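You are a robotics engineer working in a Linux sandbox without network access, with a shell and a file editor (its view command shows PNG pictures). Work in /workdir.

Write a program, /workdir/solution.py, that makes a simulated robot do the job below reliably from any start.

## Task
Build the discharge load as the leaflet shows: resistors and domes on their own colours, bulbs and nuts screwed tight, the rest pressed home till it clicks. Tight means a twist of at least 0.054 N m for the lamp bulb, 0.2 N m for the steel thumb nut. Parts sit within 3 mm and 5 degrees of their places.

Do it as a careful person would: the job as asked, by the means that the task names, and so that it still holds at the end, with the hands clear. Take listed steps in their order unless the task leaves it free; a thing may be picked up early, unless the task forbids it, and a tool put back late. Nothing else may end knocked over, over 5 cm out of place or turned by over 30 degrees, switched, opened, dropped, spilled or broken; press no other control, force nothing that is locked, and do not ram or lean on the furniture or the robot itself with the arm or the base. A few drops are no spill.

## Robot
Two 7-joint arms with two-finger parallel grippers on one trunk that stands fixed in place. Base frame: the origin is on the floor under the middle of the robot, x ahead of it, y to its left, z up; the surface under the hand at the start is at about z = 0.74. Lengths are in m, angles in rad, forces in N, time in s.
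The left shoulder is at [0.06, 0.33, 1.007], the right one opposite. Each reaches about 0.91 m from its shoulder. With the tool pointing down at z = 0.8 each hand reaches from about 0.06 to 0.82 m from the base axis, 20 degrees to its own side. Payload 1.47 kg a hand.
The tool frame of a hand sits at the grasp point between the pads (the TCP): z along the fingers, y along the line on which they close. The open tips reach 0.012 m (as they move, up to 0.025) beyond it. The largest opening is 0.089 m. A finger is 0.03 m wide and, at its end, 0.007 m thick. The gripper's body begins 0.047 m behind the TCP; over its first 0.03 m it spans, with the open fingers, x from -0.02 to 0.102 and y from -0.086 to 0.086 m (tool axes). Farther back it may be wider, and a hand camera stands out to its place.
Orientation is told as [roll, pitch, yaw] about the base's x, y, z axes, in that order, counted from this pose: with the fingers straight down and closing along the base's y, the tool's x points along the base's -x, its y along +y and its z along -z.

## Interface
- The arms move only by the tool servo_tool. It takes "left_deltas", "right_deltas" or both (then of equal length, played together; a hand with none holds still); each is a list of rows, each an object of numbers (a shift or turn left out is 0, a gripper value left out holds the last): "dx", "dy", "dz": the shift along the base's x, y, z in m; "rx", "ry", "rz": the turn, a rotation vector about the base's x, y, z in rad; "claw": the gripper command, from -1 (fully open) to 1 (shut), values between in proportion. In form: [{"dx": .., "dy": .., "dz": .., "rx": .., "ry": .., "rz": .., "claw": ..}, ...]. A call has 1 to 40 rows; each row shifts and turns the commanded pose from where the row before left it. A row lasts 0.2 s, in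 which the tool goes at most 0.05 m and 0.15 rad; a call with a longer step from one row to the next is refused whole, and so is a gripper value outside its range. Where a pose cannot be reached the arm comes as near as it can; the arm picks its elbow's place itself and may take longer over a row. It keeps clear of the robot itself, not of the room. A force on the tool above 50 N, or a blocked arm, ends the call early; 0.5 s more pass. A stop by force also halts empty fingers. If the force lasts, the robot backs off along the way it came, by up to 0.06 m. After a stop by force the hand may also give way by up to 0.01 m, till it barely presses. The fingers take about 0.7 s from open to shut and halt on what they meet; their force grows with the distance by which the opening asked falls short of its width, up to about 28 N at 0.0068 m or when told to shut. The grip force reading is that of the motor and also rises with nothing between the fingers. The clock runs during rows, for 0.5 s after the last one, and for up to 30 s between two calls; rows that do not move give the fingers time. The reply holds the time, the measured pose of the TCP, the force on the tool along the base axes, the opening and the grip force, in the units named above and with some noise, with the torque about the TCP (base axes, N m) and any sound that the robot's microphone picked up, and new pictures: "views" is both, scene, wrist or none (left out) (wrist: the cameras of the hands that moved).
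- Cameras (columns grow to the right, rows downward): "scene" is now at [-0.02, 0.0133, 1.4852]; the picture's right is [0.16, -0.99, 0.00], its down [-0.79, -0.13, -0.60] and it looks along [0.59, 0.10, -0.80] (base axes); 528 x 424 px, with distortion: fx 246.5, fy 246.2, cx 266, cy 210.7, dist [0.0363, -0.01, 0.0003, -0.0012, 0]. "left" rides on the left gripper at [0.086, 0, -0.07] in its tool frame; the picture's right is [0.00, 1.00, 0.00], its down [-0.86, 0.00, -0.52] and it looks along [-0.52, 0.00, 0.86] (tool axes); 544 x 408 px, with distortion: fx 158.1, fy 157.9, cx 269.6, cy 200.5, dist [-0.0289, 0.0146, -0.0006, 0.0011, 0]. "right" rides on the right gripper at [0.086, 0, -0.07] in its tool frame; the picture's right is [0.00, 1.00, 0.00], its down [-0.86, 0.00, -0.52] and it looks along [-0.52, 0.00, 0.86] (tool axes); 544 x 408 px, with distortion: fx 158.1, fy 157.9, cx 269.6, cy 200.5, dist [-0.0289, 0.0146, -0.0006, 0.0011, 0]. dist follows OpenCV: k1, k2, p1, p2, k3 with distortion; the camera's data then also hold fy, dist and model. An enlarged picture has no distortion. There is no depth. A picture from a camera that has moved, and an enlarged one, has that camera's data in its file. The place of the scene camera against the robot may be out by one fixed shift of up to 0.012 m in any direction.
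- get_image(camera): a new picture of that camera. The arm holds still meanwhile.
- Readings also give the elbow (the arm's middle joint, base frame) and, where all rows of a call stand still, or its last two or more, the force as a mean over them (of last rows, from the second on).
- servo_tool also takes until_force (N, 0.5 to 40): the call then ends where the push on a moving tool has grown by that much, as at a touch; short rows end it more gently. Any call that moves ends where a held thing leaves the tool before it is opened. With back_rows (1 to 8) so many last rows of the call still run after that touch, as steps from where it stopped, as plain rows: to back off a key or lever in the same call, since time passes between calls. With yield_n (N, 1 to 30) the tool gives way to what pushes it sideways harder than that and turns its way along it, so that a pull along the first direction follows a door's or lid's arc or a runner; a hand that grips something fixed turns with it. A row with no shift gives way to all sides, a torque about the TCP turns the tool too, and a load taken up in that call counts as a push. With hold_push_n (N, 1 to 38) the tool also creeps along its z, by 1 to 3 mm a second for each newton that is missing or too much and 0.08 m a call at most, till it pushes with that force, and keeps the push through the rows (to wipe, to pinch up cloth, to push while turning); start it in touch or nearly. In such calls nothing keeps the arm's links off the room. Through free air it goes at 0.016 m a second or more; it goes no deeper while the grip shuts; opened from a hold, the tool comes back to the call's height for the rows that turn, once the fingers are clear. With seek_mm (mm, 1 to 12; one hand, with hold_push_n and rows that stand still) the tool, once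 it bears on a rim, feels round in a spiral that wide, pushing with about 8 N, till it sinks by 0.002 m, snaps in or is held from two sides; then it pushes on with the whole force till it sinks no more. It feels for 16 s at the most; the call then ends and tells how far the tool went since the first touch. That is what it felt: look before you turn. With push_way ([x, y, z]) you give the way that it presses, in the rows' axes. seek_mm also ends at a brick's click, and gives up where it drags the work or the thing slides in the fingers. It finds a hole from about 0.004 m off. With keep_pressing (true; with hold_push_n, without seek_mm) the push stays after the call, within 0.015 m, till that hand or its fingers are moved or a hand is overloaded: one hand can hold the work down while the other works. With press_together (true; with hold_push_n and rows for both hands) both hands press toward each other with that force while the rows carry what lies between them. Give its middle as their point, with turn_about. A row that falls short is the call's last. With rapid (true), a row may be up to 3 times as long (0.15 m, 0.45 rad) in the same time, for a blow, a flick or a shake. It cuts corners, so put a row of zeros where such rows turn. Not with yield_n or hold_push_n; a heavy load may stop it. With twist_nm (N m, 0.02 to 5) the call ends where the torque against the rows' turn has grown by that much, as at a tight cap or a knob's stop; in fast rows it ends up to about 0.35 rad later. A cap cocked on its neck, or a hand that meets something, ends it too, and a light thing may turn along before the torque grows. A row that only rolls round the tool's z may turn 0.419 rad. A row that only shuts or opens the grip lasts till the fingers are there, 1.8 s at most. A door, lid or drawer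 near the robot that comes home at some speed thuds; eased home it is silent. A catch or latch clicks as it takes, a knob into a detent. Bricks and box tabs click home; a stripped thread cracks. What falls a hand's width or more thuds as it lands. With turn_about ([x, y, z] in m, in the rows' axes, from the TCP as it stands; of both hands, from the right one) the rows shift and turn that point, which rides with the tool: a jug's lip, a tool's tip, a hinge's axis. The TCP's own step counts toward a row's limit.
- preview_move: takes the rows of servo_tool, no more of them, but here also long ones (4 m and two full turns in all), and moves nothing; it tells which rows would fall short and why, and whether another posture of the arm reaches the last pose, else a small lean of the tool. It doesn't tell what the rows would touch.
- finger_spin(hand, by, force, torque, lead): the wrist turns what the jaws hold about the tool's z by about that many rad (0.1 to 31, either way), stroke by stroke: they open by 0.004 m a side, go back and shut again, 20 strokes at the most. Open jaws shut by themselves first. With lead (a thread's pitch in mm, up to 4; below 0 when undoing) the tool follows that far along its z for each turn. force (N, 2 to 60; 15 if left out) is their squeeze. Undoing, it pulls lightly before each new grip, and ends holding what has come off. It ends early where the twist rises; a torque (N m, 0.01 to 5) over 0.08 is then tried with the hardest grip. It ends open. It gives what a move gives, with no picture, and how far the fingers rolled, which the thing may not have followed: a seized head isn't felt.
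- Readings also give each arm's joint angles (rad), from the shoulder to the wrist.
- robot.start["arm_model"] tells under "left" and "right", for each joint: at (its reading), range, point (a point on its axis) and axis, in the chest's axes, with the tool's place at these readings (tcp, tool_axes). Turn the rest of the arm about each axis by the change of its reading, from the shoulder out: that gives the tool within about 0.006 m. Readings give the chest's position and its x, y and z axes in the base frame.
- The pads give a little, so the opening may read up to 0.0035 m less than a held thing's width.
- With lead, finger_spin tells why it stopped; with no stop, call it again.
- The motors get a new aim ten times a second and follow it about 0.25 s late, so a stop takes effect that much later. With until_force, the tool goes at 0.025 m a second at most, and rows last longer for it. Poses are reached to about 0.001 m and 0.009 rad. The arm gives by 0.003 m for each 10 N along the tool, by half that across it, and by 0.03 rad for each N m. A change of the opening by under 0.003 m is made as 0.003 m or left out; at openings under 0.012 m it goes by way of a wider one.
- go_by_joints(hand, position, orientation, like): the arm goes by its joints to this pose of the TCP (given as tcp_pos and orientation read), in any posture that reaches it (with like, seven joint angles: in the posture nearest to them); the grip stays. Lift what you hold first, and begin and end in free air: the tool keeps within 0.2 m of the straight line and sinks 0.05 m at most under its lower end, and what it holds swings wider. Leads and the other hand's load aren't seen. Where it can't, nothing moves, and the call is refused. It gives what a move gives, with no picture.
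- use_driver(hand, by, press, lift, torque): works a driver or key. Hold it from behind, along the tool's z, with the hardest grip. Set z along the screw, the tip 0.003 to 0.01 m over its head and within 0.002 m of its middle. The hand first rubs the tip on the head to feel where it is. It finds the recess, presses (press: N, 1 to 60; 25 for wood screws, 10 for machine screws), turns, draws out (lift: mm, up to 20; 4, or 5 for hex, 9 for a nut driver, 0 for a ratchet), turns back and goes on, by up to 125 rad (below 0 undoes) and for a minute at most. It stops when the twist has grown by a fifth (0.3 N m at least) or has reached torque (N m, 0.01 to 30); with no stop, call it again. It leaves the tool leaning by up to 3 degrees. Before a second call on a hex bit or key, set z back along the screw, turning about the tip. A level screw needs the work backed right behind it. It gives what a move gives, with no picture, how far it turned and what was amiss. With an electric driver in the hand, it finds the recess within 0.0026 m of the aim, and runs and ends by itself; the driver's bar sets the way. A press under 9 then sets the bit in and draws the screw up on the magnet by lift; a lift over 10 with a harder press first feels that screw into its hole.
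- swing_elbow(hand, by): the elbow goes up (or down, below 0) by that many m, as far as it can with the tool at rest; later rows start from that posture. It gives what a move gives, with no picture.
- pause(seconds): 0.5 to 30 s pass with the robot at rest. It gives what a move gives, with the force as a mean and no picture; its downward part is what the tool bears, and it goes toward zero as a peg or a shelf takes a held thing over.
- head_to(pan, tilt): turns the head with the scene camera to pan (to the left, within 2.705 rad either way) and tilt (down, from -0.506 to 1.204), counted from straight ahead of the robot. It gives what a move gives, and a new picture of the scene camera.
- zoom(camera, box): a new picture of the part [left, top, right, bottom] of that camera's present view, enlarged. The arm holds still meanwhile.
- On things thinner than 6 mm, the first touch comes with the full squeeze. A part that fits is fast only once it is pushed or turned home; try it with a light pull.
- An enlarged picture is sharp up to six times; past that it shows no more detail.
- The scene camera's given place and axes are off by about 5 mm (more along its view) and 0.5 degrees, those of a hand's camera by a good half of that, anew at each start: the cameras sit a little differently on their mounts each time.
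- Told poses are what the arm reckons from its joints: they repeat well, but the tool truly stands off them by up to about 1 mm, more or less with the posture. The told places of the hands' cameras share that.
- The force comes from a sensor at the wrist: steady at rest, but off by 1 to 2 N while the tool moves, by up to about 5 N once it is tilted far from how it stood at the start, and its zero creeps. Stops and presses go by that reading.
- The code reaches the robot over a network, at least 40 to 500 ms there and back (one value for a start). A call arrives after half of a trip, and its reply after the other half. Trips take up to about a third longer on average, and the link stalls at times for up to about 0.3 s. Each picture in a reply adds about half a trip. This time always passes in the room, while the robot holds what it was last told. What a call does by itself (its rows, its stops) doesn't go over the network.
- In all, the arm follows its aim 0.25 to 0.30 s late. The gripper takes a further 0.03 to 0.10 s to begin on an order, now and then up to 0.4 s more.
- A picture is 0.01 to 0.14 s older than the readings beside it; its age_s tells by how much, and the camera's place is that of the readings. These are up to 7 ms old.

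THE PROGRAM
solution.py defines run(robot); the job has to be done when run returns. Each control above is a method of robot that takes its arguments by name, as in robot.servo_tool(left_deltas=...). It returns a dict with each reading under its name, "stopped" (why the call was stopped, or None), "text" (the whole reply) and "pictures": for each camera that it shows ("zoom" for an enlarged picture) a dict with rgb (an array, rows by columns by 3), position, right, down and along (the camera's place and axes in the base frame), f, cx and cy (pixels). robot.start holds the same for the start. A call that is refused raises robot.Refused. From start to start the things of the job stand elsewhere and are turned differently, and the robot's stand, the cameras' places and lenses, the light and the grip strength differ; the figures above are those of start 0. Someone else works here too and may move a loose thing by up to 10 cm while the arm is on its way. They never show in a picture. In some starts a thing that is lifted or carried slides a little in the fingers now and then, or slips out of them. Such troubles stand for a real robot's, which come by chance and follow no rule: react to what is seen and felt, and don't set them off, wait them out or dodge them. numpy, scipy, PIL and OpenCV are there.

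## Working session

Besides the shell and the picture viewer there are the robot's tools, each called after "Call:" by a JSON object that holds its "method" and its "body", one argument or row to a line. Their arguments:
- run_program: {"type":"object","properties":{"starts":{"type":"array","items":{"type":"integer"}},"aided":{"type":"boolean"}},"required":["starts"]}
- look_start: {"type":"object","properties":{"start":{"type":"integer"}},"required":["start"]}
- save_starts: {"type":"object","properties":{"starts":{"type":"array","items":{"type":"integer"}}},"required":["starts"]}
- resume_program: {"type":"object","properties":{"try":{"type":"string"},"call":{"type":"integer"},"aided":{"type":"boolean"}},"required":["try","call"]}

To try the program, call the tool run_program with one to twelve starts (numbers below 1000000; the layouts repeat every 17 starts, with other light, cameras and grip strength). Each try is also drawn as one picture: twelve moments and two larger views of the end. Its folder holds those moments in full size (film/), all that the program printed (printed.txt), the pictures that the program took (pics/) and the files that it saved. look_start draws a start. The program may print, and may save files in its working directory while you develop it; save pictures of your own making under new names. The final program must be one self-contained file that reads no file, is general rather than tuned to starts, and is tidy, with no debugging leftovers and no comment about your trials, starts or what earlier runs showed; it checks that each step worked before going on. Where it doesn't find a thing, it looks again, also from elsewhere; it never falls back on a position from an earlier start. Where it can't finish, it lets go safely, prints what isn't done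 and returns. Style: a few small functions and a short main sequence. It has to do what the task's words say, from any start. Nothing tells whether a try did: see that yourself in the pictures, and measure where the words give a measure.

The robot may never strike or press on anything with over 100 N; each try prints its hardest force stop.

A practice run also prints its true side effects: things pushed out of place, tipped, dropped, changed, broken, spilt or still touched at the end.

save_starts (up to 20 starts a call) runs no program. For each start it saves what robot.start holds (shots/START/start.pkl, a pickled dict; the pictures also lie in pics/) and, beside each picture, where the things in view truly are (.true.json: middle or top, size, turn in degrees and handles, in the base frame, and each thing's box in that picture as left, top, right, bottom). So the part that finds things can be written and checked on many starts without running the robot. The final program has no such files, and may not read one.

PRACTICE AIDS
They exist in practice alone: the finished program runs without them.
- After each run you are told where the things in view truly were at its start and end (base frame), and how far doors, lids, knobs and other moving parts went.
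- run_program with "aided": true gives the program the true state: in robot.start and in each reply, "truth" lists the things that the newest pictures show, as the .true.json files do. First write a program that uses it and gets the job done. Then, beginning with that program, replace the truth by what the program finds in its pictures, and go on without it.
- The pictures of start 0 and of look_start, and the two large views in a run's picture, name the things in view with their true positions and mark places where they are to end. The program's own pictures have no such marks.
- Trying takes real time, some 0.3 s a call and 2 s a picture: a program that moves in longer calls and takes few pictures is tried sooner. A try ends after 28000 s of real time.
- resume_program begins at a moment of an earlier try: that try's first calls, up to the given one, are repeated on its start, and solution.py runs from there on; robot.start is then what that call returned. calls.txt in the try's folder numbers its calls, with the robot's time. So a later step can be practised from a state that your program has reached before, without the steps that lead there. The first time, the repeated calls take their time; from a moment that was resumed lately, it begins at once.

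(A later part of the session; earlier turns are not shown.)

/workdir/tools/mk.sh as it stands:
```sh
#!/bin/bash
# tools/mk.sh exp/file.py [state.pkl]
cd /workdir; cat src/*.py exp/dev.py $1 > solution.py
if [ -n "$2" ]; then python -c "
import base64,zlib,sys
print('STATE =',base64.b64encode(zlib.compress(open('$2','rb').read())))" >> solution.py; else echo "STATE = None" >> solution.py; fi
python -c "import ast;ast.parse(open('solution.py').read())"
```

```bash
cd /workdir && cat src/l_fit.py src/m_job.py src/d_things.py
```

```text
# ---------------------------------------------------------------- putting a part down, or in its seat

PUSH = 40


def let_go(bench, hand):
    hand.load.pose, hand.load = hand.pose @ hand.hold, None
    hand.grip(hand.width + 2 * GAP)
    bench.rise(hand)


def free_spot(part, terrain):
    """The place nearest to the robot's middle with plenty of room for the part and for the fingers around it."""
    spots = np.array([(x, y) for x in np.arange(0.33, 0.6, 0.01) for y in np.arange(-0.4, 0.36, 0.01)])
    cramped = sum(terrain.under(spots, int(part.shape.radius / MM) + margin) > TABLE + MM for margin in (5, 15, 30, 50))
    return spots[np.argmin(np.linalg.norm(spots - (0.4, 0), axis=1) + 0.15 * cramped)]


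def set_aside(bench, hand, as_found):
    """Lay the load on a free spot, flat if the grasp allows, and with its top toward the robot."""
    part, terrain, options = hand.load, bench.terrain(), []
    spot = shift(*free_spot(part, terrain))

    def awkward(pose):
        tool = pose @ inverse(hand.hold)
        return slant_cost(tool) + max(0, TABLE - apply(tool, hand.skin())[:, 2].min()) / MM + 3 * (pose is as_found)

    as_found = part.resting(shift(*-as_found[:3, 3]) @ as_found)
    rest = min([as_found] + [pose for way in part.ways for pose in part.alike(part.resting(way))], key=awkward)
    for yaw in range(0, 360, 15):
        pose = spot @ swung(rest, yaw * DEG)
        cost, posture = bench.posture_for(hand, tool := pose @ inverse(hand.hold), terrain)
        in_the_way = terrain.clearance(apply(tool, hand.skin()), 5).min() < -5 * MM
        options.append((cost + 2 * pose[0, 2] + 10 * in_the_way, tool, posture))
    _, tool, posture = min(options, key=first)
    bench.travel(hand, tool, posture)
    hand.glide(tool, shift(z=-0.025) @ tool, step=3 * MM, until_force=4)
    let_go(bench, hand)
    part.pose = part.levelled(part.pose)


def sight_load(bench, hand, target):
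    """Find how the load sits in the fingers, where it may have slid. Returns the view, which also shows the target."""
    part, fits = hand.load, []
    view = hand.look((hand.pose @ hand.hold + target)[:3, 3] / 2, part.shape.radius + 0.035)
    for slide in itertools.product((0, -7 * MM, 7 * MM), [0], (0, -7 * MM, 7 * MM), [0], (0, -0.25, 0.25), [0]):
        guess, slack = nudged(hand.hold, slide), 2 * MM if any(slide) else 0.4 * MM
        values, (share,) = fit_edges(lambda values: [(view, part.shape, hand.pose @ nudged(guess, values))],
                                     (slack, 0.4 * MM, slack, DEG, 40 * slack, DEG), (4, 3) * any(slide) + FINE)
        fits.append((share - 0.06 * any(slide), nudged(guess, values)))
    share, hold = max(fits, key=first)
    note('inhand', p6(nudged(hold, -np.r_[hand.hold[:3,3],0,0,0])@inverse(shift(*-hand.hold[:3,3])@hand.hold)), share, fits[0][0]); show([view], [(part.shape, hand.pose @ hold), (BOARD, bench.board.pose)])
    if share < 0.3:
        raise Trouble("it does not sit right in the fingers")
    hand.hold = hold
    view.screens = [(part.shape, hand.pose @ hold)]
    return view


def board_in(bench, view):
    """How the board is shifted in this view from where it is taken to be."""
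    view.screens += [(part.shape, part.pose) for part in bench.parts if part.fixed]
    pose, share = fit_pose([view], BOARD, bench.board.pose, [MM] * 3 + [0.2 * DEG] * 3, FINE)
    note('board', p6(inverse(bench.board.pose) @ pose), share)
    view.screens.append((BOARD, pose))
    return pose @ inverse(bench.board.pose) if share > 0.35 else np.eye(4)


def line_up(bench, hand, stance):
    """Hold the load just over the mouth of its seat. Returns the seat as the hand's camera sees it."""
    bench.travel(hand, stance.tool, stance.posture)
    for _ in range(5):
        seat = board_in(bench, sight_load(bench, hand, stance.part)) @ stance.part
        goal = shift(z=hand.load.entry + 5 * MM) @ seat @ inverse(hand.hold)
        off = np.linalg.norm((goal - hand.pose) * (0.03, 0.03, 0.03, 1))
        hand.glide(goal, until_force=8)
        if off < 2.5 * MM:
            return seat
    raise Trouble("it cannot be lined up with its seat")


def press(hand, goal):
    """Press straight down toward a pose and ease off. The aim lies beyond it by as much as the arm gives."""
    outward = unit((goal[:3, 3] - hand.arm.shoulder) * (1, 1, 0))
    return hand.glide(shift(*-PUSH * MM * (Z + 0.4 * outward)) @ goal, goal, step=2.5 * MM, until_force=PUSH)


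def insert(bench, hand, stance):
    """Set the load into its seat and, unless it has a thread, press it home."""
    part, seat = hand.load, line_up(bench, hand, stance)
    goal = seat @ inverse(hand.hold)
    hand.clicked = False; save(bench)
    r = hand.glide(shift(z=-3 * MM) @ goal, step=2 * MM, until_force=4); where('touch', hand, seat, r)
    if (hand.pose - goal)[2, 3] > part.entry - 2 * MM:
        r = hand.play([{}] * 3, hold_push_n=8, push_way=[0, 0, -1], seek_mm=4); where('seek', hand, seat, r)
        if (hand.pose - goal)[2, 3] > part.entry - 2 * MM:
            raise Trouble("it does not go into its seat")
    if not part.thread:
        r = press(hand, shift(z=(goal - hand.pose)[2, 3]) @ hand.pose); where('press', hand, seat, r)
    let_go(bench, hand)


def inspect(bench, hand, part):
    """Look at a part that was let go in its seat. Returns the seat as seen, and how far the part stands over it."""
    seat = bench.board.pose @ part.seat
    view = hand.look(seat[:3, 3], part.shape.radius + 0.035)
    view.screens = [(part.shape, seat)]
    seat = board_in(bench, view) @ seat
    share, pose = max((fit_pose([view], part.shape, shift(z=height) @ seat, (0.2 * MM, 0.2 * MM, 3 * MM, DEG, DEG, DEG), FINE)[::-1]
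                       for height in np.arange(0, part.entry, 4 * MM)), key=first)
    note('inspect', p6(inverse(seat) @ pose), share); show([view], [(part.shape, pose)])
    part.pose = pose
    return seat, (pose - seat)[2, 3]


def reach_from_above(bench, hand, part, opening, height):
    """Bring the finger tips straight down over the part in its seat, to a height on the part or till they touch."""
    grasp = shift(z=height) @ turn(turn_between(UPRIGHT, part.pinches[0].frame)) @ DOWN
    hand.grip(max(opening, 0.06))
    for near in (False, True):
        seat, proud = inspect(bench, hand, part) if near else (bench.board.pose @ part.seat, 0)
        _, (stance,) = stances(bench, hand, Terrain([]), SHUT._replace(width=opening), grasp, np.zeros((1, 3)),
                               [shift(*(seat - stance.part)[:3, 3] + proud * Z) @ stance.part] if near else part.alike(seat))
        if not stance:
            raise Trouble("the hand cannot get at it from above")
        if not near:
            bench.travel(hand, stance.tool, stance.posture)
    hand.grip(opening); hand.hold = inverse(stance.tool) @ stance.part
    r = hand.glide(shift(z=0.02) @ stance.tool, stance.tool, until_force=5); where('above', hand, seat, r)
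    return shift(z=-proud) @ stance.tool


def screw_tight(bench, hand, part):
    grip = part.pinches[0]
    reach_from_above(bench, hand, part, grip.width + 0.014, apply(grip.frame, grip.patch)[:, 2].min() + 2.5 * MM)
    save(bench)
    for _ in range(10):
        reply = hand.note(bench.robot.finger_spin(hand=hand.name, by=31, torque=part.thread.torque, lead=part.thread.pitch)); where('spin', hand, bench.board.pose @ part.seat, reply)
        if reply["stopped"] and reply["fingers rolled"] < 1:
            break
    bench.rise(hand)


def fasten(bench, hand, part):
    if part.thread:
        screw_tight(bench, hand, part)
    elif not hand.clicked:
        r = press(hand, reach_from_above(bench, hand, part, max(0, part.pinches[0].width - 0.016), part.shape.corners[:, 2].max())); where('top press', hand, bench.board.pose @ part.seat, r)
        bench.rise(hand)
        if not hand.clicked: note('NO CLICK')
    if inspect(bench, hand, part)[1] > 4 * MM and not hand.clicked:
        raise Trouble("it does not go home")
    part.pose, part.fixed = bench.board.pose @ part.seat, True


def fit(bench, part):
    """One go at a part: it ends fast in its seat, or in a place from where it is easier to take there."""
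    plan = close_in(bench, part)
    if plan.kind == "look":
        raise Trouble("the fingers cannot get at it")
    try:
        reach_down(plan)
        if plan.kind == "push":
            return push(part, plan)
        take_hold(part, plan)
        if plan.kind == "seat":
            insert(bench, plan.hand, plan.end)
            fasten(bench, plan.hand, part)
    finally:
        if plan.hand.load:
            set_aside(bench, plan.hand, plan.start.part)
            part.moves += 1
        bench.rise(plan.hand)


# ---------------------------------------------------------------- the job

def search(bench, part):
    """Look for a lost part with the head camera, and then with the hands' cameras from place to place."""
    bench.take_stock(bench.overview(), *bench.mat, MM)
    for x, y in itertools.product((0.7, 0.4), np.arange(bench.mat[0, 1] + 0.1, bench.wall - 0.1, 0.2)):
        if part.pose is None:
            hand, middle = bench.hands[y < 0], np.array([x + 0.05, y])
            with contextlib.suppress(Trouble):
                bench.park(bench.other(hand))
                bench.travel(hand, shift(x, y, TABLE + 0.17) @ turn(-Y * 0.3) @ OUTWARD)
                bench.take_stock([hand.look((*middle, TABLE), 0.22)], middle - 0.3, middle + 0.3, MM)
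    if part.pose is None:
        raise Trouble("it is nowhere to be seen")


def do_step(bench, parts):
    """Fit the parts of one step of the leaflet, coming back to those that give trouble."""
    troubles = {}
    for part in parts * 8:
        if not part.fixed:
            try:
                save(bench); note('=====', part.name, bench.parts.index(part))
                if part.pose is None:
                    search(bench, part)
                fit(bench, part)
            except (Trouble, bench.robot.Refused) as trouble:
                part.misses += 1
                troubles[part] = trouble; note('TROUBLE', trouble)
    if left := [f"{part.name}: {troubles.get(part, 'no grasp takes it to its seat')}" for part in parts if not part.fixed]:
        raise Trouble("; ".join(left))


def run(robot):
    bench = Bench(robot)
    try:
        bench.get_ready()
        for parts in bench.steps:
            do_step(bench, parts)
    except (Trouble, robot.Refused) as trouble:
        print(f"Stopped ({trouble}). Not fitted:", ", ".join(part.name for part in bench.parts if not part.fixed))
    for hand in bench.hands:
        bench.park(hand)


# ---------------------------------------------------------------- the things on the table

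UPRIGHT, UPSIDE_DOWN, ON_STAND = np.eye(4), turn(Y * np.pi), shift(z=0.016)
ON_FACE, ON_SIDE = turn(Y * np.pi / 2), turn(X * np.pi / 2)
ROUND = 24


class Thing:
    """A thing with its pose (None while it is lost). It looks the same `fold` times in a turn about its axis."""

    def __init__(self, name, shape, fold=1, ways=(UPRIGHT,), axis=Z):
        self.name, self.shape, self.fold, self.ways, self.axis = name, shape, fold, ways, axis
        self.pose, self.fixed = None, False

    def resting(self, way):
        return shift(z=TABLE - np.min(self.shape.corners @ way[2, :3])) @ way

    def rests(self, step=10):
        """The different poses in which it may lie on the table, over the origin."""
        for way in self.ways:
            period = 180 if self.axis is Y else 360 / self.fold if abs(way[2, 2]) > 0.9 else 360
            yield from (swung(self.resting(way), yaw * DEG) for yaw in np.arange(0, period, step))

    def levelled(self, pose):
        """The nearest pose in which it lies flat on the table."""
        up = pose[2, :3]
        if self.fold == ROUND:
            level = self.axis * np.sign(up @ self.axis) if abs(up @ self.axis) > 0.7 else up * (1 - self.axis)
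        else:
            level = up * (np.abs(up) == np.abs(up).max())
        way = shift(*-pose[:3, 3]) @ pose @ turn(unit(np.cross(level, up)) * angle(level, up))
        return shift(*pose[:2, 3]) @ self.resting(way)

    def lookalikes(self, pose):
        """The poses that only a close look tells from this one: the relay's blades or a dome's mouth turned round."""
        if self.name.endswith("dome"):
            return [pose, pose @ UPSIDE_DOWN]
        return [pose, pose @ turn(Z * np.pi / 2)] if self.shape is RELAY else [pose]

    def alike(self, pose):
        """All the poses that cannot be told from this one; a round thing on its side gets one with a level axis."""
        if self.fold == ROUND and abs(pose[2, :3] @ self.axis) < 0.8:
            up, side = pose[2, :3], np.cross(self.axis, X)
            pose = pose @ turn(self.axis * np.arctan2(up @ side, up @ X))
        poses = [pose @ turn(self.axis * 2 * np.pi * k / self.fold) for k in range(self.fold)]
        return poses + [pose @ turn(Z * np.pi) for pose in poses if self.axis is Y]


class Part(Thing):
    """A thing to be fitted: its seat on the board, how far over the seat it enters (mm), and where it can be pinched."""

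    def __init__(self, name, seat, entry, pinches, *looks, thread=None):
        super().__init__(name, *looks)
        self.seat, self.entry = shift(*np.multiply(seat, MM)), entry * MM
        self.pinches, self.thread = pinches, thread
        self.moves = self.misses = 0


GAP = 3 * MM
Pinch = collections.namedtuple("Pinch", "frame width patch gap")
Thread = collections.namedtuple("Thread", "pitch torque")


def pinch(axis, width, size, at=(0, 0, 0)):
    """Jaws closing along an axis of a part, on two patches of this size around this place (mm)."""
    frame = shift(*np.multiply(at, MM)) @ turn(np.cross(Y, axis) * np.pi / 2)
    patch = [(u * size[0], 0, v * size[1]) for u in np.linspace(-0.5, 0.5, 15) for v in np.linspace(-0.5, 0.5, 15)]
    return Pinch(frame, width * MM, np.unique(patch, axis=0) * MM, GAP)


def endwise(width, size):
    return [pinch(Z, width, size), pinch(-Z, width, size)]


def leaflet_steps():
    """The parts, grouped into the leaflet's steps."""
    resistors = [Part(f"{colour} resistor", (x, 85.1, 39), 11, [pinch(X, 18, (96, 0))],
                      cartridge(colour, 8.9, 100, 12.9), ROUND, [UPRIGHT], Y)
                 for colour, x in (("green", 34), ("brown", 0), ("blue", -34))]
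    bulbs = [Part("bulb", (44, y, 54), 16,
                  [pinch(Y, 22, (0, 17), 9.5 * Z), pinch(Y, 13.5, (0, 12), -16 * Z), *endwise(52, (3, 3))],
                  BULB, ROUND, [ON_FACE], thread=Thread(2.8, 0.075)) for y in (-42, -98)]
    fuses = [Part("fuse", (x, -62, 40.2), 9, [pinch(X, 14.1, (48, 0)), pinch(Y, 51, (9, 9))], FUSE, ROUND, [UPRIGHT], Y)
             for x in (-19, -49)]
    relay = Part("relay", (44, -156, 43.5), 11, [pinch(axis, 28, (26, 27), 6 * Z) for axis in (X, Y)] + endwise(41, (2, 2)),
                 RELAY, 2, [ON_FACE, ON_SIDE])
    plugs = [Part("link plug", (x, -150, 43.2), 16.5,
                  [pinch(Y, 32, (11, 22), 8 * Z), pinch(X, 12.6, (30, 22), 8 * Z), *endwise(40, (3, 3))],
                  PLUG, 2, [ON_FACE]) for x in (-12, -50)]
    domes = [Part(f"{colour} dome", (44, y, 57), 52, [pinch(Y, 36.8, (0, 50)), *endwise(58, (3, 3))],
                  dome(colour), ROUND, [UPRIGHT, ON_FACE]) for colour, y in (("red", -42), ("green", -98))]
    cover = Part("fuse cover", (-34, -62, 38.3), 26, [pinch(X, 57.5, (62, 30)), pinch(Y, 67, (54, 30))], COVER, 2)
    bridge = Part("fan bridge", (0, 85.1, 72.5), 19,
                  [pinch(X, 68, (60, 4), -3.4 * Z), *[pinch(X, 30, (40, 4), (0, s * 59, -3.4)) for s in PAIR]],
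                  BRIDGE, 2, [ON_STAND])
    nuts = [Part("thumb nut", (0, y, 77.5), 16, [pinch(Y, 24.6, (0, 12))], NUT, ROUND, thread=Thread(1.0, 0.3))
            for y in (13, 157.2)]
    fan = Part("fan", (0, 85.1, 83.5), 7, [pinch(Y, 60, (52, 24))], FAN, 4)
    guard = Part("fan guard", (0, 85.1, 98), 6, [pinch(Y, 59, (0, 9), 3 * Z)], GUARD, ROUND)
    return [resistors, bulbs + fuses, [relay, *plugs], [*domes, cover], [bridge], nuts, [fan], [guard]]
```

```bash
cd /workdir && tools/mk.sh exp/full.py && cat src/a_geometry.py src/c_shapes.py src/d_hand.py src/d_kit.py
```

```text
import collections
import contextlib
import functools
import itertools

import cv2
import numpy as np
from scipy.optimize import least_squares
from scipy.spatial import ConvexHull
from scipy.spatial.transform import Rotation

MM = 0.001
DEG = np.pi / 180
TABLE = 0.74
X, Y, Z = np.eye(3)
DOWN = np.diag([-1.0, 1.0, -1.0, 1.0])


# ---------------------------------------------------------------- poses (4 x 4 matrices)

def shift(x=0.0, y=0.0, z=0.0):
    pose = np.eye(4)
    pose[:3, 3] = x, y, z
    return pose


def turn(vector):
    pose = np.eye(4)
    pose[:3, :3] = cv2.Rodrigues(np.asarray(vector, float))[0]
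    return pose


def inverse(pose):
    return np.linalg.inv(pose)


def apply(pose, points):
    return np.asarray(points) @ pose[:3, :3].T + pose[:3, 3]


def unit(vectors):
    return vectors / (np.linalg.norm(vectors, axis=-1, keepdims=True) + 1e-12)


def turn_between(first, second):
    return Rotation.from_matrix(second[:3, :3] @ first[:3, :3].T).as_rotvec()


def angle(first, second):
    return np.arccos(np.clip(unit(first) @ unit(second), -1, 1))


def wrap(radians):
    return (radians + np.pi) % (2 * np.pi) - np.pi


def swung(pose, yaw):
    """The pose turned about the upright through its own place."""
    return nudged(pose, (0, 0, 0, 0, 0, yaw))


def nudged(pose, values):
    """The pose shifted by the first three values and turned in its place by the next three."""
    return shift(*(pose[:3, 3] + values[:3])) @ turn(values[3:6]) @ shift(*-pose[:3, 3]) @ pose


def first(pair):
    return pair[0]


# ---------------------------------------------------------------- shapes made of convex solids

def box(colour, size, heights, at=(0, 0), corner=0.0):
    """An upright box; sizes in mm."""
    sweep = np.linspace(0, np.pi / 2, 5 if corner else 1)
    arc = np.array(size) / 2 - corner + corner * np.column_stack([np.cos(sweep), np.sin(sweep)])
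    return colour, np.array([(at[0] + sx * x, at[1] + sy * y, z)
                             for x, y in arc for sx in (-1, 1) for sy in (-1, 1) for z in heights])


def lathe(colour, profile, at=(0, 0), sides=28):
    """An upright round solid from (radius, height) pairs in mm."""
    sweep = np.arange(sides) * 2 * np.pi / sides
    return colour, np.array([(at[0] + r * np.cos(a), at[1] + r * np.sin(a), z) for r, z in profile for a in sweep])


def rod(colour, radius, heights, at=(0, 0), sides=28):
    return lathe(colour, [(radius, z) for z in heights], at, sides)


def along_y(solid):
    return solid[0], solid[1][:, [0, 2, 1]]


def flat(height):
    """The heights of a mark or a hole drawn on a face."""
    return height - 0.02, height + 0.02


def thinned(rows, most):
    return rows[np.linspace(0, len(rows) - 1, most).astype(int)] if len(rows) > most else rows


class Shape:
    """Coloured convex solids, with points sampled on their faces and edges. A later solid covers an earlier one.

    What lies less than `relief` mm under a face still shows.
    """

    def __init__(self, solids, step=1.5, relief=0.1):
        self.relief = np.float32(relief * MM)
        self.colours = [colour for colour, _ in solids]
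        self.hulls = [ConvexHull(points * MM) for _, points in solids]
        planes = [np.unique(hull.equations.round(7), axis=0) for hull in self.hulls]
        self.planes = np.concatenate(planes).astype(np.float32)
        self.firsts = np.cumsum([0] + [len(p) for p in planes[:-1]])
        self.corners = np.concatenate([hull.points for hull in self.hulls])
        self.radius = np.linalg.norm(self.corners, axis=1).max()
        self.edges = self.exposed([self.edge_samples(hull, step * MM) for hull in self.hulls])
        self.faces = self.exposed([self.face_samples(hull, 1.5 * step * MM) for hull in self.hulls], covered=True)
        self.colour = self.colours[0]
        self.girth = np.median(np.ptp(self.corners, axis=0))

    @staticmethod
    def edge_samples(hull, step):
        """Rows of point, direction and the normals of the two faces that meet there."""
        rows = []
        for face, (corners, others) in enumerate(zip(hull.simplices, hull.neighbors)):
            for k, other in enumerate(others):
                first, second = hull.equations[[face, other], :3]
                a, b = hull.points[np.delete(corners, k)]
                length = np.linalg.norm(b - a)
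                if other > face and first @ second < 0.9999 and length > 0.3 * MM:
                    count = int(np.ceil(length / step))
                    rows += [[*(a + (b - a) * (i + 0.5) / count), *(b - a) / length, *first, *second]
                             for i in range(count)]
        return np.array(rows)

    @staticmethod
    def face_samples(hull, step):
        """Rows of point and normal, evenly spread."""
        a, b, c = hull.points[hull.simplices].transpose(1, 0, 2)
        areas = np.cumsum(np.linalg.norm(np.cross(b - a, c - a), axis=1)) / 2
        face = np.searchsorted(areas, np.arange(0, areas[-1], step ** 2))
        u, v = np.sort(np.outer(np.arange(len(face)) + 1, [0.75488, 0.56984]) % 1).T[..., None]
        return np.hstack([a[face] * u + b[face] * (v - u) + c[face] * (1 - v), hull.equations[face, :3]])

    def exposed(self, samples, covered=False):
        """The samples that lie inside no other solid, each with the number of its solid in the last column."""
        kept = []
        for number, rows in enumerate(samples):
            depth = self.distances(rows[:, :3])
            hidden = (depth < -self.relief).any(1) | (covered & (depth[:, number + 1:] < 0.05 * MM).any(1))
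            kept.append(np.column_stack([rows, np.full(len(rows), number)])[~hidden])
        return np.concatenate(kept)

    def distances(self, points):
        """How far each point is outside each solid, at least; below zero inside."""
        beyond = np.float32(points) @ self.planes[:, :3].T + self.planes[:, 3]
        return np.maximum.reduceat(beyond, self.firsts, axis=1)

    def hides(self, points, eye):
        """Which points the shape hides from the eye."""
        beyond = np.float32(points) @ self.planes[:, :3].T + (self.planes[:, 3] + self.relief)
        rate = np.float32(eye - points) @ self.planes[:, :3].T
        with np.errstate(divide="ignore", invalid="ignore"):
            crossing = -beyond / rate
        enters = np.maximum.reduceat(np.where(rate < 0, crossing, 0), self.firsts, axis=1)
        leaves = np.minimum.reduceat(np.where(rate >= 0, crossing, 1), self.firsts, axis=1)
        return (enters < leaves).any(1)

    def outline(self, eye, most=3000):
        """The samples of the edges that show from the eye: silhouettes and sharp creases."""
        sight = eye - self.edges[:, :3]
        first, second = (np.sum(self.edges[:, k:k + 3] * sight, 1) > 0 for k in (6, 9))
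        sharp = np.sum(self.edges[:, 6:9] * self.edges[:, 9:12], 1) < 0.3
        edges = thinned(self.edges[(first != second) | (first & sharp)], most)
        return edges[~self.hides(edges[:, :3], eye)]

    def surface(self, eye, most):
        """The samples of the faces that show from the eye, thinned out where they are seen at a slant."""
        facing = np.sum(self.faces[:, 3:6] * unit(eye - self.faces[:, :3]), 1)
        faces = thinned(self.faces[facing > 0.1 + 0.9 * (np.arange(len(facing)) * 0.618 % 1)], most)
        return faces[~self.hides(faces[:, :3], eye)]


# ---------------------------------------------------------------- the hand's shape, in mm along the tool's axes

WIDEST = 0.089


def tip_reach(width):
    """How far the finger tips are beyond the TCP; the fingers swing on links 55 mm long."""
    return np.sqrt(0.055 ** 2 - (width / 2 - 0.009) ** 2) - 0.030


def slab(*sections):
    """A solid through rectangles, each given as (x from, x to, y from, y to, z)."""
    return "black", np.array([(x, y, z) for *xs, y0, y1, z in sections for x in xs for y in (y0, y1)], float)


def finger_solids(width, side):
    y, z = side * width / MM / 2, tip_reach(width) / MM
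    return [slab((-15, 15, y, y + side * 7, z), (-15, 15, y, y + side * 7, z - 40)),
            slab((-15, 15, y + side * 5, y + side * 12, z - 12), (-15, 15, y + side * 5, y + side * 12, z - 40)),
            slab((-15, 15, y + side * 5, y + side * 17, z - 41), (-15, 15, side * 13, side * 27, -72)),
            slab((-8, 8, y + side * 8, y + side * 14, z - 38), (-8, 8, y + side * 14, y + side * 33, z - 57),
                 (-8, 8, side * 30, y + side * 44, z - 73), (-8, 8, side * 30, side * 50, -95))]


def hand_solids(width):
    return [*finger_solids(width, -1), *finger_solids(width, 1),
            slab((-20, 20, -46, 46, -47), (-32, 32, -52, 52, -95), (-38, 38, -44, 44, -150)),
            slab((-60, -30, -17, 17, -88), (-60, -30, -17, 17, -126)),
            slab((30, 42, -6, 6, -130), (84, 96, -6, 6, -86)),
            slab((95, 99, -14, 14, -63), (74, 112, -14, 14, -77), (74, 112, -14, 14, -88), (86, 90, -14, 14, -102)),
            rod("white", 40, (-185, -150), sides=12)]


@functools.cache
def hand_shape(millimetres):
    return Shape(hand_solids(millimetres * MM), step=4)


# ---------------------------------------------------------------- the kit, in mm; each part stands as it is fitted

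PAIR = (-1, 1)
CORNERS = list(itertools.product(PAIR, PAIR))


def cartridge(colour, radius, length, cap):
    body = rod(colour, radius - 0.3, (1 - length / 2, length / 2 - 1))
    caps = [rod("steel", radius, (s * (length / 2 - cap), s * length / 2)) for s in PAIR]
    return Shape([along_y(solid) for solid in (body, *caps)])


def dome(colour):
    return Shape([lathe(colour, [(18.4, -29), (17.9, 26.6), (14.5, 29)]), rod("shade", 16.2, flat(-29))])


def clips(colour, at, span, gap, stop, heights):
    """The two clips and end stops that hold a cartridge."""
    foot, floor, top, stop_top = heights
    x, y = at
    return [*[box(colour, (1.4, 8), (foot, top), (x + s * (gap / 2 + 0.7), y + t * span / 2)) for s, t in CORNERS],
            *[box(colour, (gap, 8), (foot, floor), (x, y + s * span / 2)) for s in PAIR],
            *[box(colour, (8, 1.4), (foot, stop_top), (x, y + s * stop)) for s in PAIR]]


def relay_socket(colour, heights, x, y):
    return [box(colour, (32, 34), heights, (x, y)), *[box(None, (2, 24), flat(heights[1]), (x + s * 8, y)) for s in PAIR]]


def plug_socket(colour, heights, x, y):
    return [box(colour, (16, 38), heights, (x, y), 3),
            *[rod(None, 2.25, flat(heights[1]), (x, y + s * 9.5), 12) for s in PAIR]]


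def lamp_socket(colour, at):
    return [rod(colour, 20, (22, 28), at), rod("white", 15, (28, 36.4), at), rod("white", 10.9, (36.4, 43.2), at),
            rod(None, 7.3, flat(43.2), at)]


BOARD = Shape([
    box("grey", (149, 369), (0, 22)),
    *[box("steel", (22, 23), (0, 3), (s * 85.5, t * 150)) for s, t in CORNERS],
    *[rod("steel", 4.5, (3, 5.5), (s * 86, t * 150), 12) for s, t in CORNERS],
    *[box(colour, (19, 12), (6, 16), (84, y)) for colour, y in (("red", 40), ("black", 10))],
    *[box(colour, (22, 52), flat(22), (x, 85.1)) for colour, x in (("green", 34), ("brown", 0), ("blue", -34))],
    *[solid for x in (34, 0, -34) for solid in clips("brass", (x, 85.1), 88, 21, 52.2, (22, 29.8, 41, 38.7))],
    *[rod("steel", 7, (22, 67), (0, y), 6) for y in (13, 157.2)],
    *[rod("steel", 3, (67, 86), (0, y), 12) for y in (13, 157.2)],
    *lamp_socket("red", (44, -42)), *lamp_socket("green", (44, -98)), *relay_socket("white", (22, 35), 44, -156),
    *plug_socket("black", (22, 39.2), -12, -150), *plug_socket("black", (22, 39.2), -50, -150),
    box("black", (51, 60), (22, 29), (-34, -62)),
    *[solid for x in (-19, -49) for solid in clips("brass", (x, -62), 39, 17, 27.6, (29, 33, 42, 36.5))],
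], step=2.5)
PLINTH = Shape([box("grey", (147, 367), (0, 21))], step=20)
SMALL_RACK = Shape([
    box("wood", (124, 124), (0, 7.6)),
    *[solid for x in (-42, 0, 42) for solid in clips("wood", (x, 0), 92, 19.5, 52.2, (7.6, 12, 22, 22))],
], step=2.5)
LARGE_RACK = Shape([
    box("wood", (136, 210), (0, 7.6)),
    *[solid for x in (-25, 25) for solid in clips("wood", (x, 68.5), 42, 15.6, 28.3, (7.6, 12, 20, 19))],
    *[solid for x in (-31, 31) for solid in (rod("wood", 12, (7.6, 20.5), (x, 0)), rod(None, 7.3, flat(20.5), (x, 0)))],
    *relay_socket("wood", (7.6, 20.5), 44, -68.3),
    *plug_socket("wood", (7.6, 24.5), -6, -68.3), *plug_socket("wood", (7.6, 24.5), -48, -68.3),
], step=2.5)
STAND = Shape([box("wood", (72, 110), (0, 5)), *[box("wood", (72, 7.5), (5, 16), (0, s * 46)) for s in PAIR],
               *[box("wood", (18, 7.5), (16, 22), (s * 27, t * 46)) for s, t in CORNERS]], step=2.5)
LEAFLET = Shape([("white", np.array([(x, s * 215, z) for x, z in ((-29, -50), (123, 214), (136, -50)) for s in PAIR]))],
                step=6)
FUSE = cartridge("white", 7.05, 50.6, 9.7)
BULB = Shape([lathe("white", [(6.7, -7.5), (11, 1), (11, 17.5), (9.9, 22), (7, 25), (2.5, 26.4)]),
              lathe("steel", [(2.5, -25), (6.6, -22.3), (6.6, -7.5)])], step=1.2)
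PLUG = Shape([box("yellow", (12.4, 31.6), (-3.8, 19.8)),
              *[rod("steel", 1.9, (-19.8, -3.8), (0, s * 9.5), 12) for s in PAIR]], step=1.2)
RELAY = Shape([box("black", (27.7, 27.7), (-8.5, 20.4)), box("steel", (4, 22), flat(20.4)),
               *[box("brass", (0.8, 4.6), (-20.4, -8.5), (s * 8, t * 8)) for s, t in CORNERS]], step=1.2)
NUT = Shape([rod("steel", 12.3, (-6.5, 6.5)), rod("shade", 3.2, flat(6.5), sides=12)], step=1.2)
COVER = Shape([box("sky", (57.2, 66), (-16.2, 16.2))], step=2)
FAN = Shape([box("black", (60, 60), (-12.5, 12.5), corner=3), rod("white", 9.6, flat(5))], step=2, relief=8)
GUARD = Shape([lathe("white", [(29.5, -2), (29.5, 7), (28.5, 8)]), rod(None, 27, (-8, -2)),
               *[rod("grey", radius, flat(8)) for radius in (25, 21.1, 18.9, 16.1, 13.9, 11.1, 8.9)],
               rod("white", 6, flat(8))])
BRIDGE = Shape([
    box("orange", (68, 68), (-5.5, -1.2)), *[box("orange", (30, 50), (-5.5, -1.2), (0, s * 59)) for s in PAIR],
    rod(None, 26, flat(-1.2)), *[rod(None, 3.7, flat(-1.2), (0, s * 72), 12) for s in PAIR],
    *[box("orange", size, (-1.2, 5.3), (s * x, t * y)) for s, t in CORNERS
      for size, x, y in (((3.4, 11), 32.3, 24.6), ((11, 3.4), 24.6, 32.3))],
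], step=2)
```

```bash
cd /workdir && cat src/e_view.py src/f_find.py src/g_terrain.py src/b_arm.py
```

```text
# ---------------------------------------------------------------- pictures and edge fitting

MAT = np.float32([129, 150, 117])


def is_mat(rgb):
    red, green, blue = np.moveaxis(np.float32(rgb), -1, 0)
    return (green > 1.06 * red) & (green < 1.4 * red) & (green > 1.05 * blue) & (green > 40)


class View:
    """An undistorted picture with the pose of its camera."""

    def __init__(self, rgb, pose, focal, centre):
        self.rgb = cv2.GaussianBlur(np.float32(rgb), (0, 0), 0.8)
        self.pose, self.focal, self.centre = pose, focal, np.array(centre)
        self.size = np.array(self.rgb.shape[1::-1])
        red, green, blue = np.moveaxis(self.rgb * MAT[1] / MAT, 2, 0)
        self.tones = np.dstack([(red + green + blue) / 6, 1.5 * (red - green), blue - green])
        self.open = np.ones(self.rgb.shape[:2], np.uint8)
        self.screens = []

    @property
    def eye(self):
        return self.pose[:3, 3]

    def project(self, points):
        local = (points - self.eye) @ self.pose[:3, :3]
        return self.centre + self.focal * local[..., :2] / np.maximum(local[..., 2:], 1e-3)

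    def on_level(self, pixels, height):
        """The points at this height that show at the pixels."""
        rays = (np.asarray(pixels) - self.centre) / self.focal @ self.pose[:3, :2].T + self.pose[:3, 2]
        return self.eye + rays * (height - self.eye[2]) / np.minimum(rays[..., 2:], -1e-3)

    def covered(self, corners, border):
        """The pixels that a convex solid covers, with a border of this width."""
        polygon = cv2.convexHull(np.int32(self.project(corners)))
        inside = cv2.fillConvexPoly(np.zeros_like(self.open), polygon, 1)
        return cv2.polylines(inside, [polygon], True, 1, border).view(bool)

    def blank(self, corners, border):
        self.open[self.covered(corners, border)] = 0

    def holds(self, points):
        """Which points lie in the open part of the picture."""
        pixels = self.project(points)
        inside = np.all((pixels > 3) & (pixels < self.size - 4), axis=1)
        inside[inside] = self.open[tuple(np.int64(pixels[inside]).T[::-1])]
        return inside

    def frames(self, shape, pose):
        return self.holds(apply(pose, thinned(shape.faces[:, :3], 200))).mean() > 0.7

    def shows(self, points, own=None):
        """Which points lie in the picture and behind none of its screens (shapes with their poses)."""
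        shown = self.holds(points)
        for shape, pose in self.screens:
            if shape is not own and shown.any():
                back = inverse(pose)
                shown[shown] = ~shape.hides(apply(back, points[shown]), apply(back, self.eye))
        return shown

    def outline(self, shape, pose, most=3000):
        """The visible edge points in the shape's own frame, with the edges' normals in the picture."""
        edges = shape.outline(apply(inverse(pose), self.eye), most)
        edges = edges[self.shows(apply(pose, edges[:, :3]), shape)]
        way = self.project(apply(pose, edges[:, :3] + edges[:, 3:6] * 1e-4)) - self.project(apply(pose, edges[:, :3]))
        return edges[:, :3], unit(way)[:, ::-1] * (1, -1)

    def find_edges(self, pixels, normals, reach):
        """How far along each normal the nearest clear edge is, and how clear it is (0 to 1)."""
        steps = np.arange(-np.ceil(reach) - 2, np.ceil(reach) + 3)
        line = pixels[:, None] + steps[:, None] * normals[:, None]
        aside = normals[:, None, ::-1] * (1, -1)
        before, tones, after = (sample(self.tones, line + k * aside) for k in (-1.5, 0, 1.5))
        tones = (before + tones + after) / 3
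        across = np.linalg.norm(tones[:, 2:] - tones[:, :-2], axis=2) / 2
        lengthwise = np.linalg.norm(after - before, axis=2)[:, 2:-2] / 3
        low, middle, high = across[:, :-2], across[:, 1:-1], across[:, 2:]
        contrast = np.maximum(middle - 1.5 * lengthwise, 0) / (0.6 + 0.02 * tones[:, 2:-2, 0])
        clear = (middle >= low) * (middle > high) * contrast ** 2 / (1 + contrast ** 2)
        best = np.arange(len(pixels)), np.argmax(clear * contrast ** 0.3 / (1 + (steps[2:-2] / reach) ** 2), axis=1)
        between = (high - low)[best] / np.maximum(2 * (2 * middle - low - high)[best], 1e-6)
        return steps[2:-2][best[1]] + np.clip(between, -0.5, 0.5), clear[best]


def camera_pose(picture):
    pose = shift(*picture["position"])
    pose[:3, :3] = Rotation.from_matrix(np.transpose([picture[axis] for axis in ("right", "down", "along")])).as_matrix()
    return pose


def view_of(picture, pose):
    """The picture as a view, with its colours scaled so that the mat always looks the same."""
    rgb = picture["rgb"]
    mat = rgb[::4, ::4][is_mat(rgb[::4, ::4])]
    gain = MAT / np.percentile(mat, 70, axis=0) if len(mat) > 400 else 1
    return View(rgb * gain, pose, picture["f"], (picture["cx"], picture["cy"]))


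def lens_of(picture):
    return picture["f"], np.array([picture["cx"], picture["cy"]]), np.array(picture["rgb"].shape[1::-1])


def enlarged(robot, camera, lens, aim, correction):
    """A new, enlarged view. The aim gives its middle (right, down) and half its height, all at unit distance."""
    focal, centre, size = lens
    half = size / 2 * np.clip(2 * aim[2] * focal / size[1], 1 / 6, 0.9)
    middle = np.clip(centre + np.multiply(focal, aim[:2]), half + 1, size - half - 1)
    picture = robot.zoom(camera=camera, box=np.r_[middle - half, middle + half].tolist())["pictures"]["zoom"]
    return view_of(picture, camera_pose(picture) @ correction)


def sample(image, pixels):
    pixels = np.float32(pixels)
    return cv2.remap(image, pixels[..., 0], pixels[..., 1], cv2.INTER_LINEAR, borderMode=cv2.BORDER_REPLICATE)


def nudge(values):
    """The small motion given by three shifts and three turns."""
    return shift(*values[:3]) @ turn(values[3:6])


def fit_edges(sightings, spread, reaches=(4, 3, 2, 1.2, 0.8, 0.6)):
    """Find the values that lay outlines on the edges in the pictures.

    sightings(values) lists (view, shape, pose); spread is how far from zero each value may be; reaches is how far
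    edges are sought in each round, in mm. Returns the values and the share of each outline that lies on an edge.
    """
    spread = np.asarray(spread, float)
    values = np.zeros(len(spread))
    for reach in reaches:
        varied = [sightings((values + 1e-3 * step) * spread) for step in np.eye(len(spread))]
        slopes, gaps, weights, shares = [np.zeros((0, len(spread)))], [[]], [[]], []
        for k, (view, shape, pose) in enumerate(sightings(values * spread)):
            points, normals = view.outline(shape, pose)
            if len(points) < 8:
                shares.append(0.0)
                continue
            pixels = view.project(apply(pose, points))
            scale = view.focal * MM / np.linalg.norm(apply(pose, points.mean(0)) - view.eye)
            width = max(reach * scale, 2.0)
            gap, clear = view.find_edges(pixels, normals, width)
            moves = np.array([view.project(apply(other[k][2], points)) - pixels for other in varied])
            slopes.append(np.sum(moves * normals, 2).T * 1e3 / width)
            gaps.append(gap / width)
            weights.append(clear)
            shares.append(np.mean(clear * np.exp(-(gap / max(0.6 * scale, 1.2)) ** 2)))
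        slopes, gaps, weights = np.concatenate(slopes), np.concatenate(gaps), np.concatenate(weights)
        change = np.zeros(len(spread))
        for tolerance in (0.8, 0.5, 0.35, 0.35):
            trust = weights / (1 + ((gaps - slopes @ change) / tolerance) ** 2) ** 2
            change = np.linalg.solve(slopes.T * trust @ slopes + np.eye(len(spread)), slopes.T @ (trust * gaps) - values)
        values = values + change
    return values * spread, np.array(shares)


def fit_pose(views, shape, pose, spread, reaches):
    """The pose nearby that fits the views best, and the mean share of the outlines that lies on edges."""
    values, shares = fit_edges(lambda values: [(view, shape, nudged(pose, values)) for view in views], spread, reaches)
    return nudged(pose, values), shares.mean()


# ---------------------------------------------------------------- finding things by colour and outline

# For each colour: how it looks beside the mat, and the spread of log(red / green) and of log(blue / green).
PALETTE = {
    "mat": (MAT, 0.05, 0.08), "grey": ((170, 163, 145), 0.05, 0.06), "white": ((205, 194, 170), 0.05, 0.07),
    "steel": ((125, 122, 100), 0.09, 0.1), "black": ((20, 20, 16), 0.12, 0.12), "shade": ((45, 40, 33), 0.6, 0.4),
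    "red": ((164, 23, 11), 0.4, 0.2), "green": ((40, 112, 44), 0.3, 0.25), "brown": ((122, 66, 37), 0.17, 0.15),
    "blue": ((56, 84, 136), 0.17, 0.15), "sky": ((80, 125, 165), 0.1, 0.09), "yellow": ((205, 168, 18), 0.07, 0.45),
    "orange": ((223, 110, 22), 0.09, 0.25), "wood": ((170, 120, 65), 0.08, 0.15), "brass": ((160, 115, 30), 0.1, 0.35),
}
DIRECTIONS = 8


def overhead(views, low, high, pixel):
    """The pictures of one camera joined into one that looks straight down at a part of the table."""
    eye = views[0].eye
    xs, ys = np.meshgrid(np.arange(high[0], low[0], -pixel), np.arange(high[1], low[1], -pixel), indexing="ij")
    ground = np.dstack([xs, ys, np.full(xs.shape, TABLE)])
    total, weights = MAT * 1e-6, 1e-6
    for view in views:
        pixels = view.project(ground)
        weight = np.clip(np.minimum(pixels, view.size - 1 - pixels).min(2), 0, 30) * sample(view.open, pixels)
        total, weights = total + weight[..., None] * sample(view.rgb, pixels), weights + weight[..., None]
    joined = View(total / weights, shift(*eye) @ turn(Z * np.pi / 2) @ DOWN, (eye[2] - TABLE) / pixel,
                  (high - eye[:2])[::-1] / pixel)
    joined.open = np.uint8(weights[..., 0] > 1)
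    return joined


def colour_features(rgb):
    red, green, blue = np.log(np.moveaxis(np.float32(rgb), -1, 0) + 8)
    return red - green, blue - green, np.maximum(np.maximum(red, green), blue)


class Survey:
    """A view from above, sorted into edges and colours, in which things are rated and sought."""

    def __init__(self, view):
        self.view, self.pixel = view, (view.eye[2] - TABLE) / view.focal
        right, down = (cv2.Sobel(view.tones, cv2.CV_32F, k, 1 - k, scale=1 / 8) for k in (1, 0))
        slopes = np.float32([np.linalg.norm(right * np.cos(a) + down * np.sin(a), axis=2)
                             for a in np.float32(np.arange(DIRECTIONS) * np.pi / DIRECTIONS)])
        contrast = np.maximum(slopes - 1.5 * np.roll(slopes, DIRECTIONS // 2, 0), 0) / (0.6 + 0.02 * view.tones[..., 0])
        self.edges = np.array([cv2.dilate(c ** 2 / (1 + c ** 2), np.ones((3, 3))) for c in contrast])
        features, self.likeness = colour_features(view.rgb), {}
        for name, (rgb, red_spread, blue_spread) in PALETTE.items():
            red, blue, light = (seen - known for seen, known in zip(features, colour_features(rgb)))
            light = light / np.where((light < 0) | (name in ("steel", "black")), np.float32(0.6), np.float32(0.3))
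            self.likeness[name] = (1 + ((red / red_spread) ** 2 + (blue / blue_spread) ** 2 + light ** 2) / 8) ** -4
        self.explained = self.likeness["mat"] + 0.04

    def explain(self, shape, pose):
        """Discount the pixels that this thing accounts for."""
        for colour, hull in zip(shape.colours, shape.hulls):
            if colour:
                inside = self.view.covered(apply(pose, hull.points), 5)
                self.explained[inside] += 6 * self.likeness[colour][inside]

    def rate(self, shape, pose, reach=0.0, stride=1):
        """The best match (0 to 1) of the shape within reach of the pose, and the pose that gives it."""
        view = self.view
        points, normals = view.outline(shape, pose, 200)
        faces = shape.surface(apply(inverse(pose), view.eye), 200)
        faces = faces[view.shows(apply(pose, faces[:, :3]), shape)]
        if min(len(points), len(faces)) < 12:
            return 0.0, pose
        steps = np.arange(-(count := int(reach / self.pixel / stride)), count + 1) * stride
        moves = np.add.outer(steps * view.size[0], steps).reshape(-1, 1)

        def places(rows):
            return moves + np.int64(np.round(view.project(apply(pose, rows[:, :3])))) @ (1, view.size[0])

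        ways = np.int64(np.round(np.arctan2(normals[:, 1], normals[:, 0]) / np.pi * DIRECTIONS)) % DIRECTIONS
        edges = self.edges.take(places(points) + ways * self.explained.size, mode="clip").mean(1)
        colours, total, weights = np.array(shape.colours)[faces[:, -1].astype(int)], 0, 1e-6
        for colour in set(colours) - {None}:
            pixels = places(faces[colours == colour])
            likeness, weight = self.likeness[colour].take(pixels, mode="clip"), pixels.shape[1] ** 0.7
            total += weight * np.mean(likeness / (likeness + self.explained.take(pixels, mode="clip")), axis=1)
            weights += weight
        scores = total / weights * (0.1 + 0.9 * edges ** 2)
        down, right = divmod(scores.argmax(), len(steps))
        return scores.max(), shift(-steps[down] * self.pixel, -steps[right] * self.pixel) @ pose

    def seeds(self, colour, size, count):
        """The pixels around which most of this colour is not yet accounted for."""
        evidence = self.likeness[colour] / (self.likeness[colour] + self.explained) * self.view.open
        width = max(3, int(size / self.pixel / 3))
        density = cv2.blur(cv2.blur(evidence[::3, ::3] ** 2, (width, width)), (width // 2 + 1, width // 2 + 1))
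        for _ in range(count):
            _, peak, _, place = cv2.minMaxLoc(density)
            if peak > 0.12:
                cv2.circle(density, place, width, 0, -1)
                yield 3 * np.array(place)

    def settle(self, shape, pose):
        """The best match close to a rough pose, and the pose that gives it."""
        reach = 5 * MM + 0.06 * shape.radius
        pose = max((self.rate(shape, swung(pose, k * DEG), reach, 2) for k in (0, -2, 2, -4, 4, -6, 6)), key=first)[1]
        tilt = 0.002 / shape.radius
        fitted = fit_pose([self.view], shape, pose, (4 * MM, 4 * MM, 0, tilt, tilt, 6 * DEG), (4, 3, 2, 1))[0]
        return max(self.rate(shape, pose, MM), self.rate(shape, fitted), key=first)

    def seek(self, thing):
        """The best matches of the thing anywhere in the view, each with its pose."""
        shape, found = thing.shape, []
        for pixel in self.seeds(shape.colour, shape.girth, 6):
            rough = [self.rate(shape, shift(*self.view.on_level(pixel, rest[2, 3])[:2]) @ rest,
                               0.5 * shape.radius + 3 * MM, 2 + int(shape.radius / self.pixel / 50))
                     for rest in thing.rests()]
            found += [self.settle(shape, pose) for score, pose in sorted(rough, key=first)[-2:] if score > 0.08]
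        return found


# ---------------------------------------------------------------- what stands in the way

class Terrain:
    """The heights of the things on the table, on a grid of 1 mm."""

    LOW, CELLS = np.array([-0.1, -0.85]), np.array([1250, 1750])

    def __init__(self, things):
        self.heights, self.widened = np.full(self.CELLS, TABLE, np.float32), {}
        for thing in things:
            for hull in thing.shape.hulls:
                self.add(apply(thing.pose, hull.points), np.unique(hull.equations.round(7), axis=0) @ inverse(thing.pose))

    def cells(self, points):
        return np.clip(np.int64((points[..., :2] - self.LOW) / MM + 0.5), 0, self.CELLS - 1)

    def add(self, corners, planes):
        area = tuple(map(slice, self.cells(corners.min(0)), self.cells(corners.max(0)) + 1))
        inside = 0.5 * MM - (np.moveaxis(np.mgrid[area], 0, 2) * MM + self.LOW) @ planes[:, :2].T - planes[:, 3]
        upward = planes[:, 2] > -1e-6
        top = (inside[..., upward] / (planes[upward, 2] + 2e-6)).min(2)
        bottom = (inside[..., ~upward] / planes[~upward, 2]).max(2)
        self.heights[area] = np.maximum(self.heights[area], np.where(top > bottom, top, 0))

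    def under(self, points, margin):
        """The greatest height within this many mm of each point."""
        if margin not in self.widened:
            brush = cv2.getStructuringElement(cv2.MORPH_ELLIPSE if margin < 9 else cv2.MORPH_RECT, [2 * margin + 1] * 2)
            self.widened[margin] = cv2.dilate(self.heights, brush)
        return self.widened[margin].take(self.cells(points) @ (self.CELLS[1], 1))

    def clearance(self, points, margin):
        return points[..., 2] - self.under(points, margin)


# ---------------------------------------------------------------- arm kinematics

class Arm:
    """Joint angles for poses, and where the links are. The link sizes come from the robot's own arm model."""

    def __init__(self, model, chest):
        self.axes, self.points = unit(np.array(model["axis"])), np.array(model["point"]) + chest
        self.tool = shift(*(model["tcp"] + chest))
        self.tool[:3, :3] = Rotation.from_matrix(np.transpose(model["tool_axes"])).as_matrix()
        self.limits = np.array(model["range"])
        upright = self.frames(-np.array([model["at"]]))[0]
        self.axes = np.round([frame[:3, :3] @ axis for frame, axis in zip(upright, self.axes)])
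        self.points = np.array([apply(frame, point) for frame, point in zip(upright, self.points)])
        self.tool = upright[6] @ self.tool
        self.shoulder = self.points[1]

    def frames(self, postures):
        """How each link has moved from the posture with all joints at zero."""
        moved, frames = np.eye(4), []
        for axis, point, angles in zip(self.axes, self.points, np.transpose(postures)):
            joint = np.tile(np.eye(4), (len(angles), 1, 1))
            joint[:, :3, :3] = Rotation.from_rotvec(np.outer(angles, axis)).as_matrix()
            joint[:, :3, 3] = point - joint[:, :3, :3] @ point
            moved = moved @ joint
            frames.append(moved)
        return np.stack(frames, 1)

    def postures(self, pose, margin=0.06):
        """The postures that reach a pose, found in closed form for a sweep of the last joint."""
        last = np.arange(self.limits[6, 0] + margin, self.limits[6, 1] - margin, 0.03)
        hand = pose @ inverse(self.tool) @ self.frames(np.outer(-last, np.eye(7)[6]))[:, 6]
        reach = hand[:, :3, :3] @ self.points[5] + hand[:, :3, 3] - self.shoulder
        upper, lower = self.points[3] - self.shoulder, self.points[5] - self.points[3]
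        with np.errstate(invalid="ignore"):
            bend = np.arccos((np.sum(reach ** 2, 1) - upper @ upper - lower @ lower)
                             / (2 * np.linalg.norm(upper) * np.linalg.norm(lower)))
            elbow = bend + np.arctan2(upper[0], upper[2]) - np.arctan2(lower[0], lower[2])
            slope = np.arctan2(upper[0] + lower[0] * np.cos(elbow) + lower[2] * np.sin(elbow),
                               upper[2] - lower[0] * np.sin(elbow) + lower[2] * np.cos(elbow))
            line, pitch_axis, lean = unit(reach), hand[:, :3, 1], (elbow - slope)[:, None]
            along = np.sum(line * pitch_axis, 1, keepdims=True)
            across = unit(pitch_axis - along * line)
            share = -along / np.sqrt(1 - along ** 2) / np.tan(lean)
            rest = np.sqrt(1 - share ** 2) * np.cross(across, line)
        found = []
        for inward in (share * across + rest, share * across - rest):
            hinge = np.cross(line, inward)
            forearm = line * np.cos(lean) + inward * np.sin(lean)
            upper_arm = line * np.cos(slope)[:, None] - inward * np.sin(slope)[:, None]
            for side in (1, -1):
                swivel = side * unit(np.cross(Z, upper_arm))
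                chain = [Y, Z, swivel, upper_arm, hinge, forearm, pitch_axis, hand[:, :3, 2]]
                angles = [np.arctan2(np.sum(np.cross(a, b) * axis, 1), np.sum(a * b, 1))
                          for a, axis, b in zip(chain, chain[1:], chain[2:])]
                found.append(np.column_stack([np.transpose(angles) * self.axes[:6].sum(1), last]))
        found = np.concatenate(found)
        return found[np.all((found >= self.limits[:, 0] + margin) & (found <= self.limits[:, 1] - margin), 1)]
```

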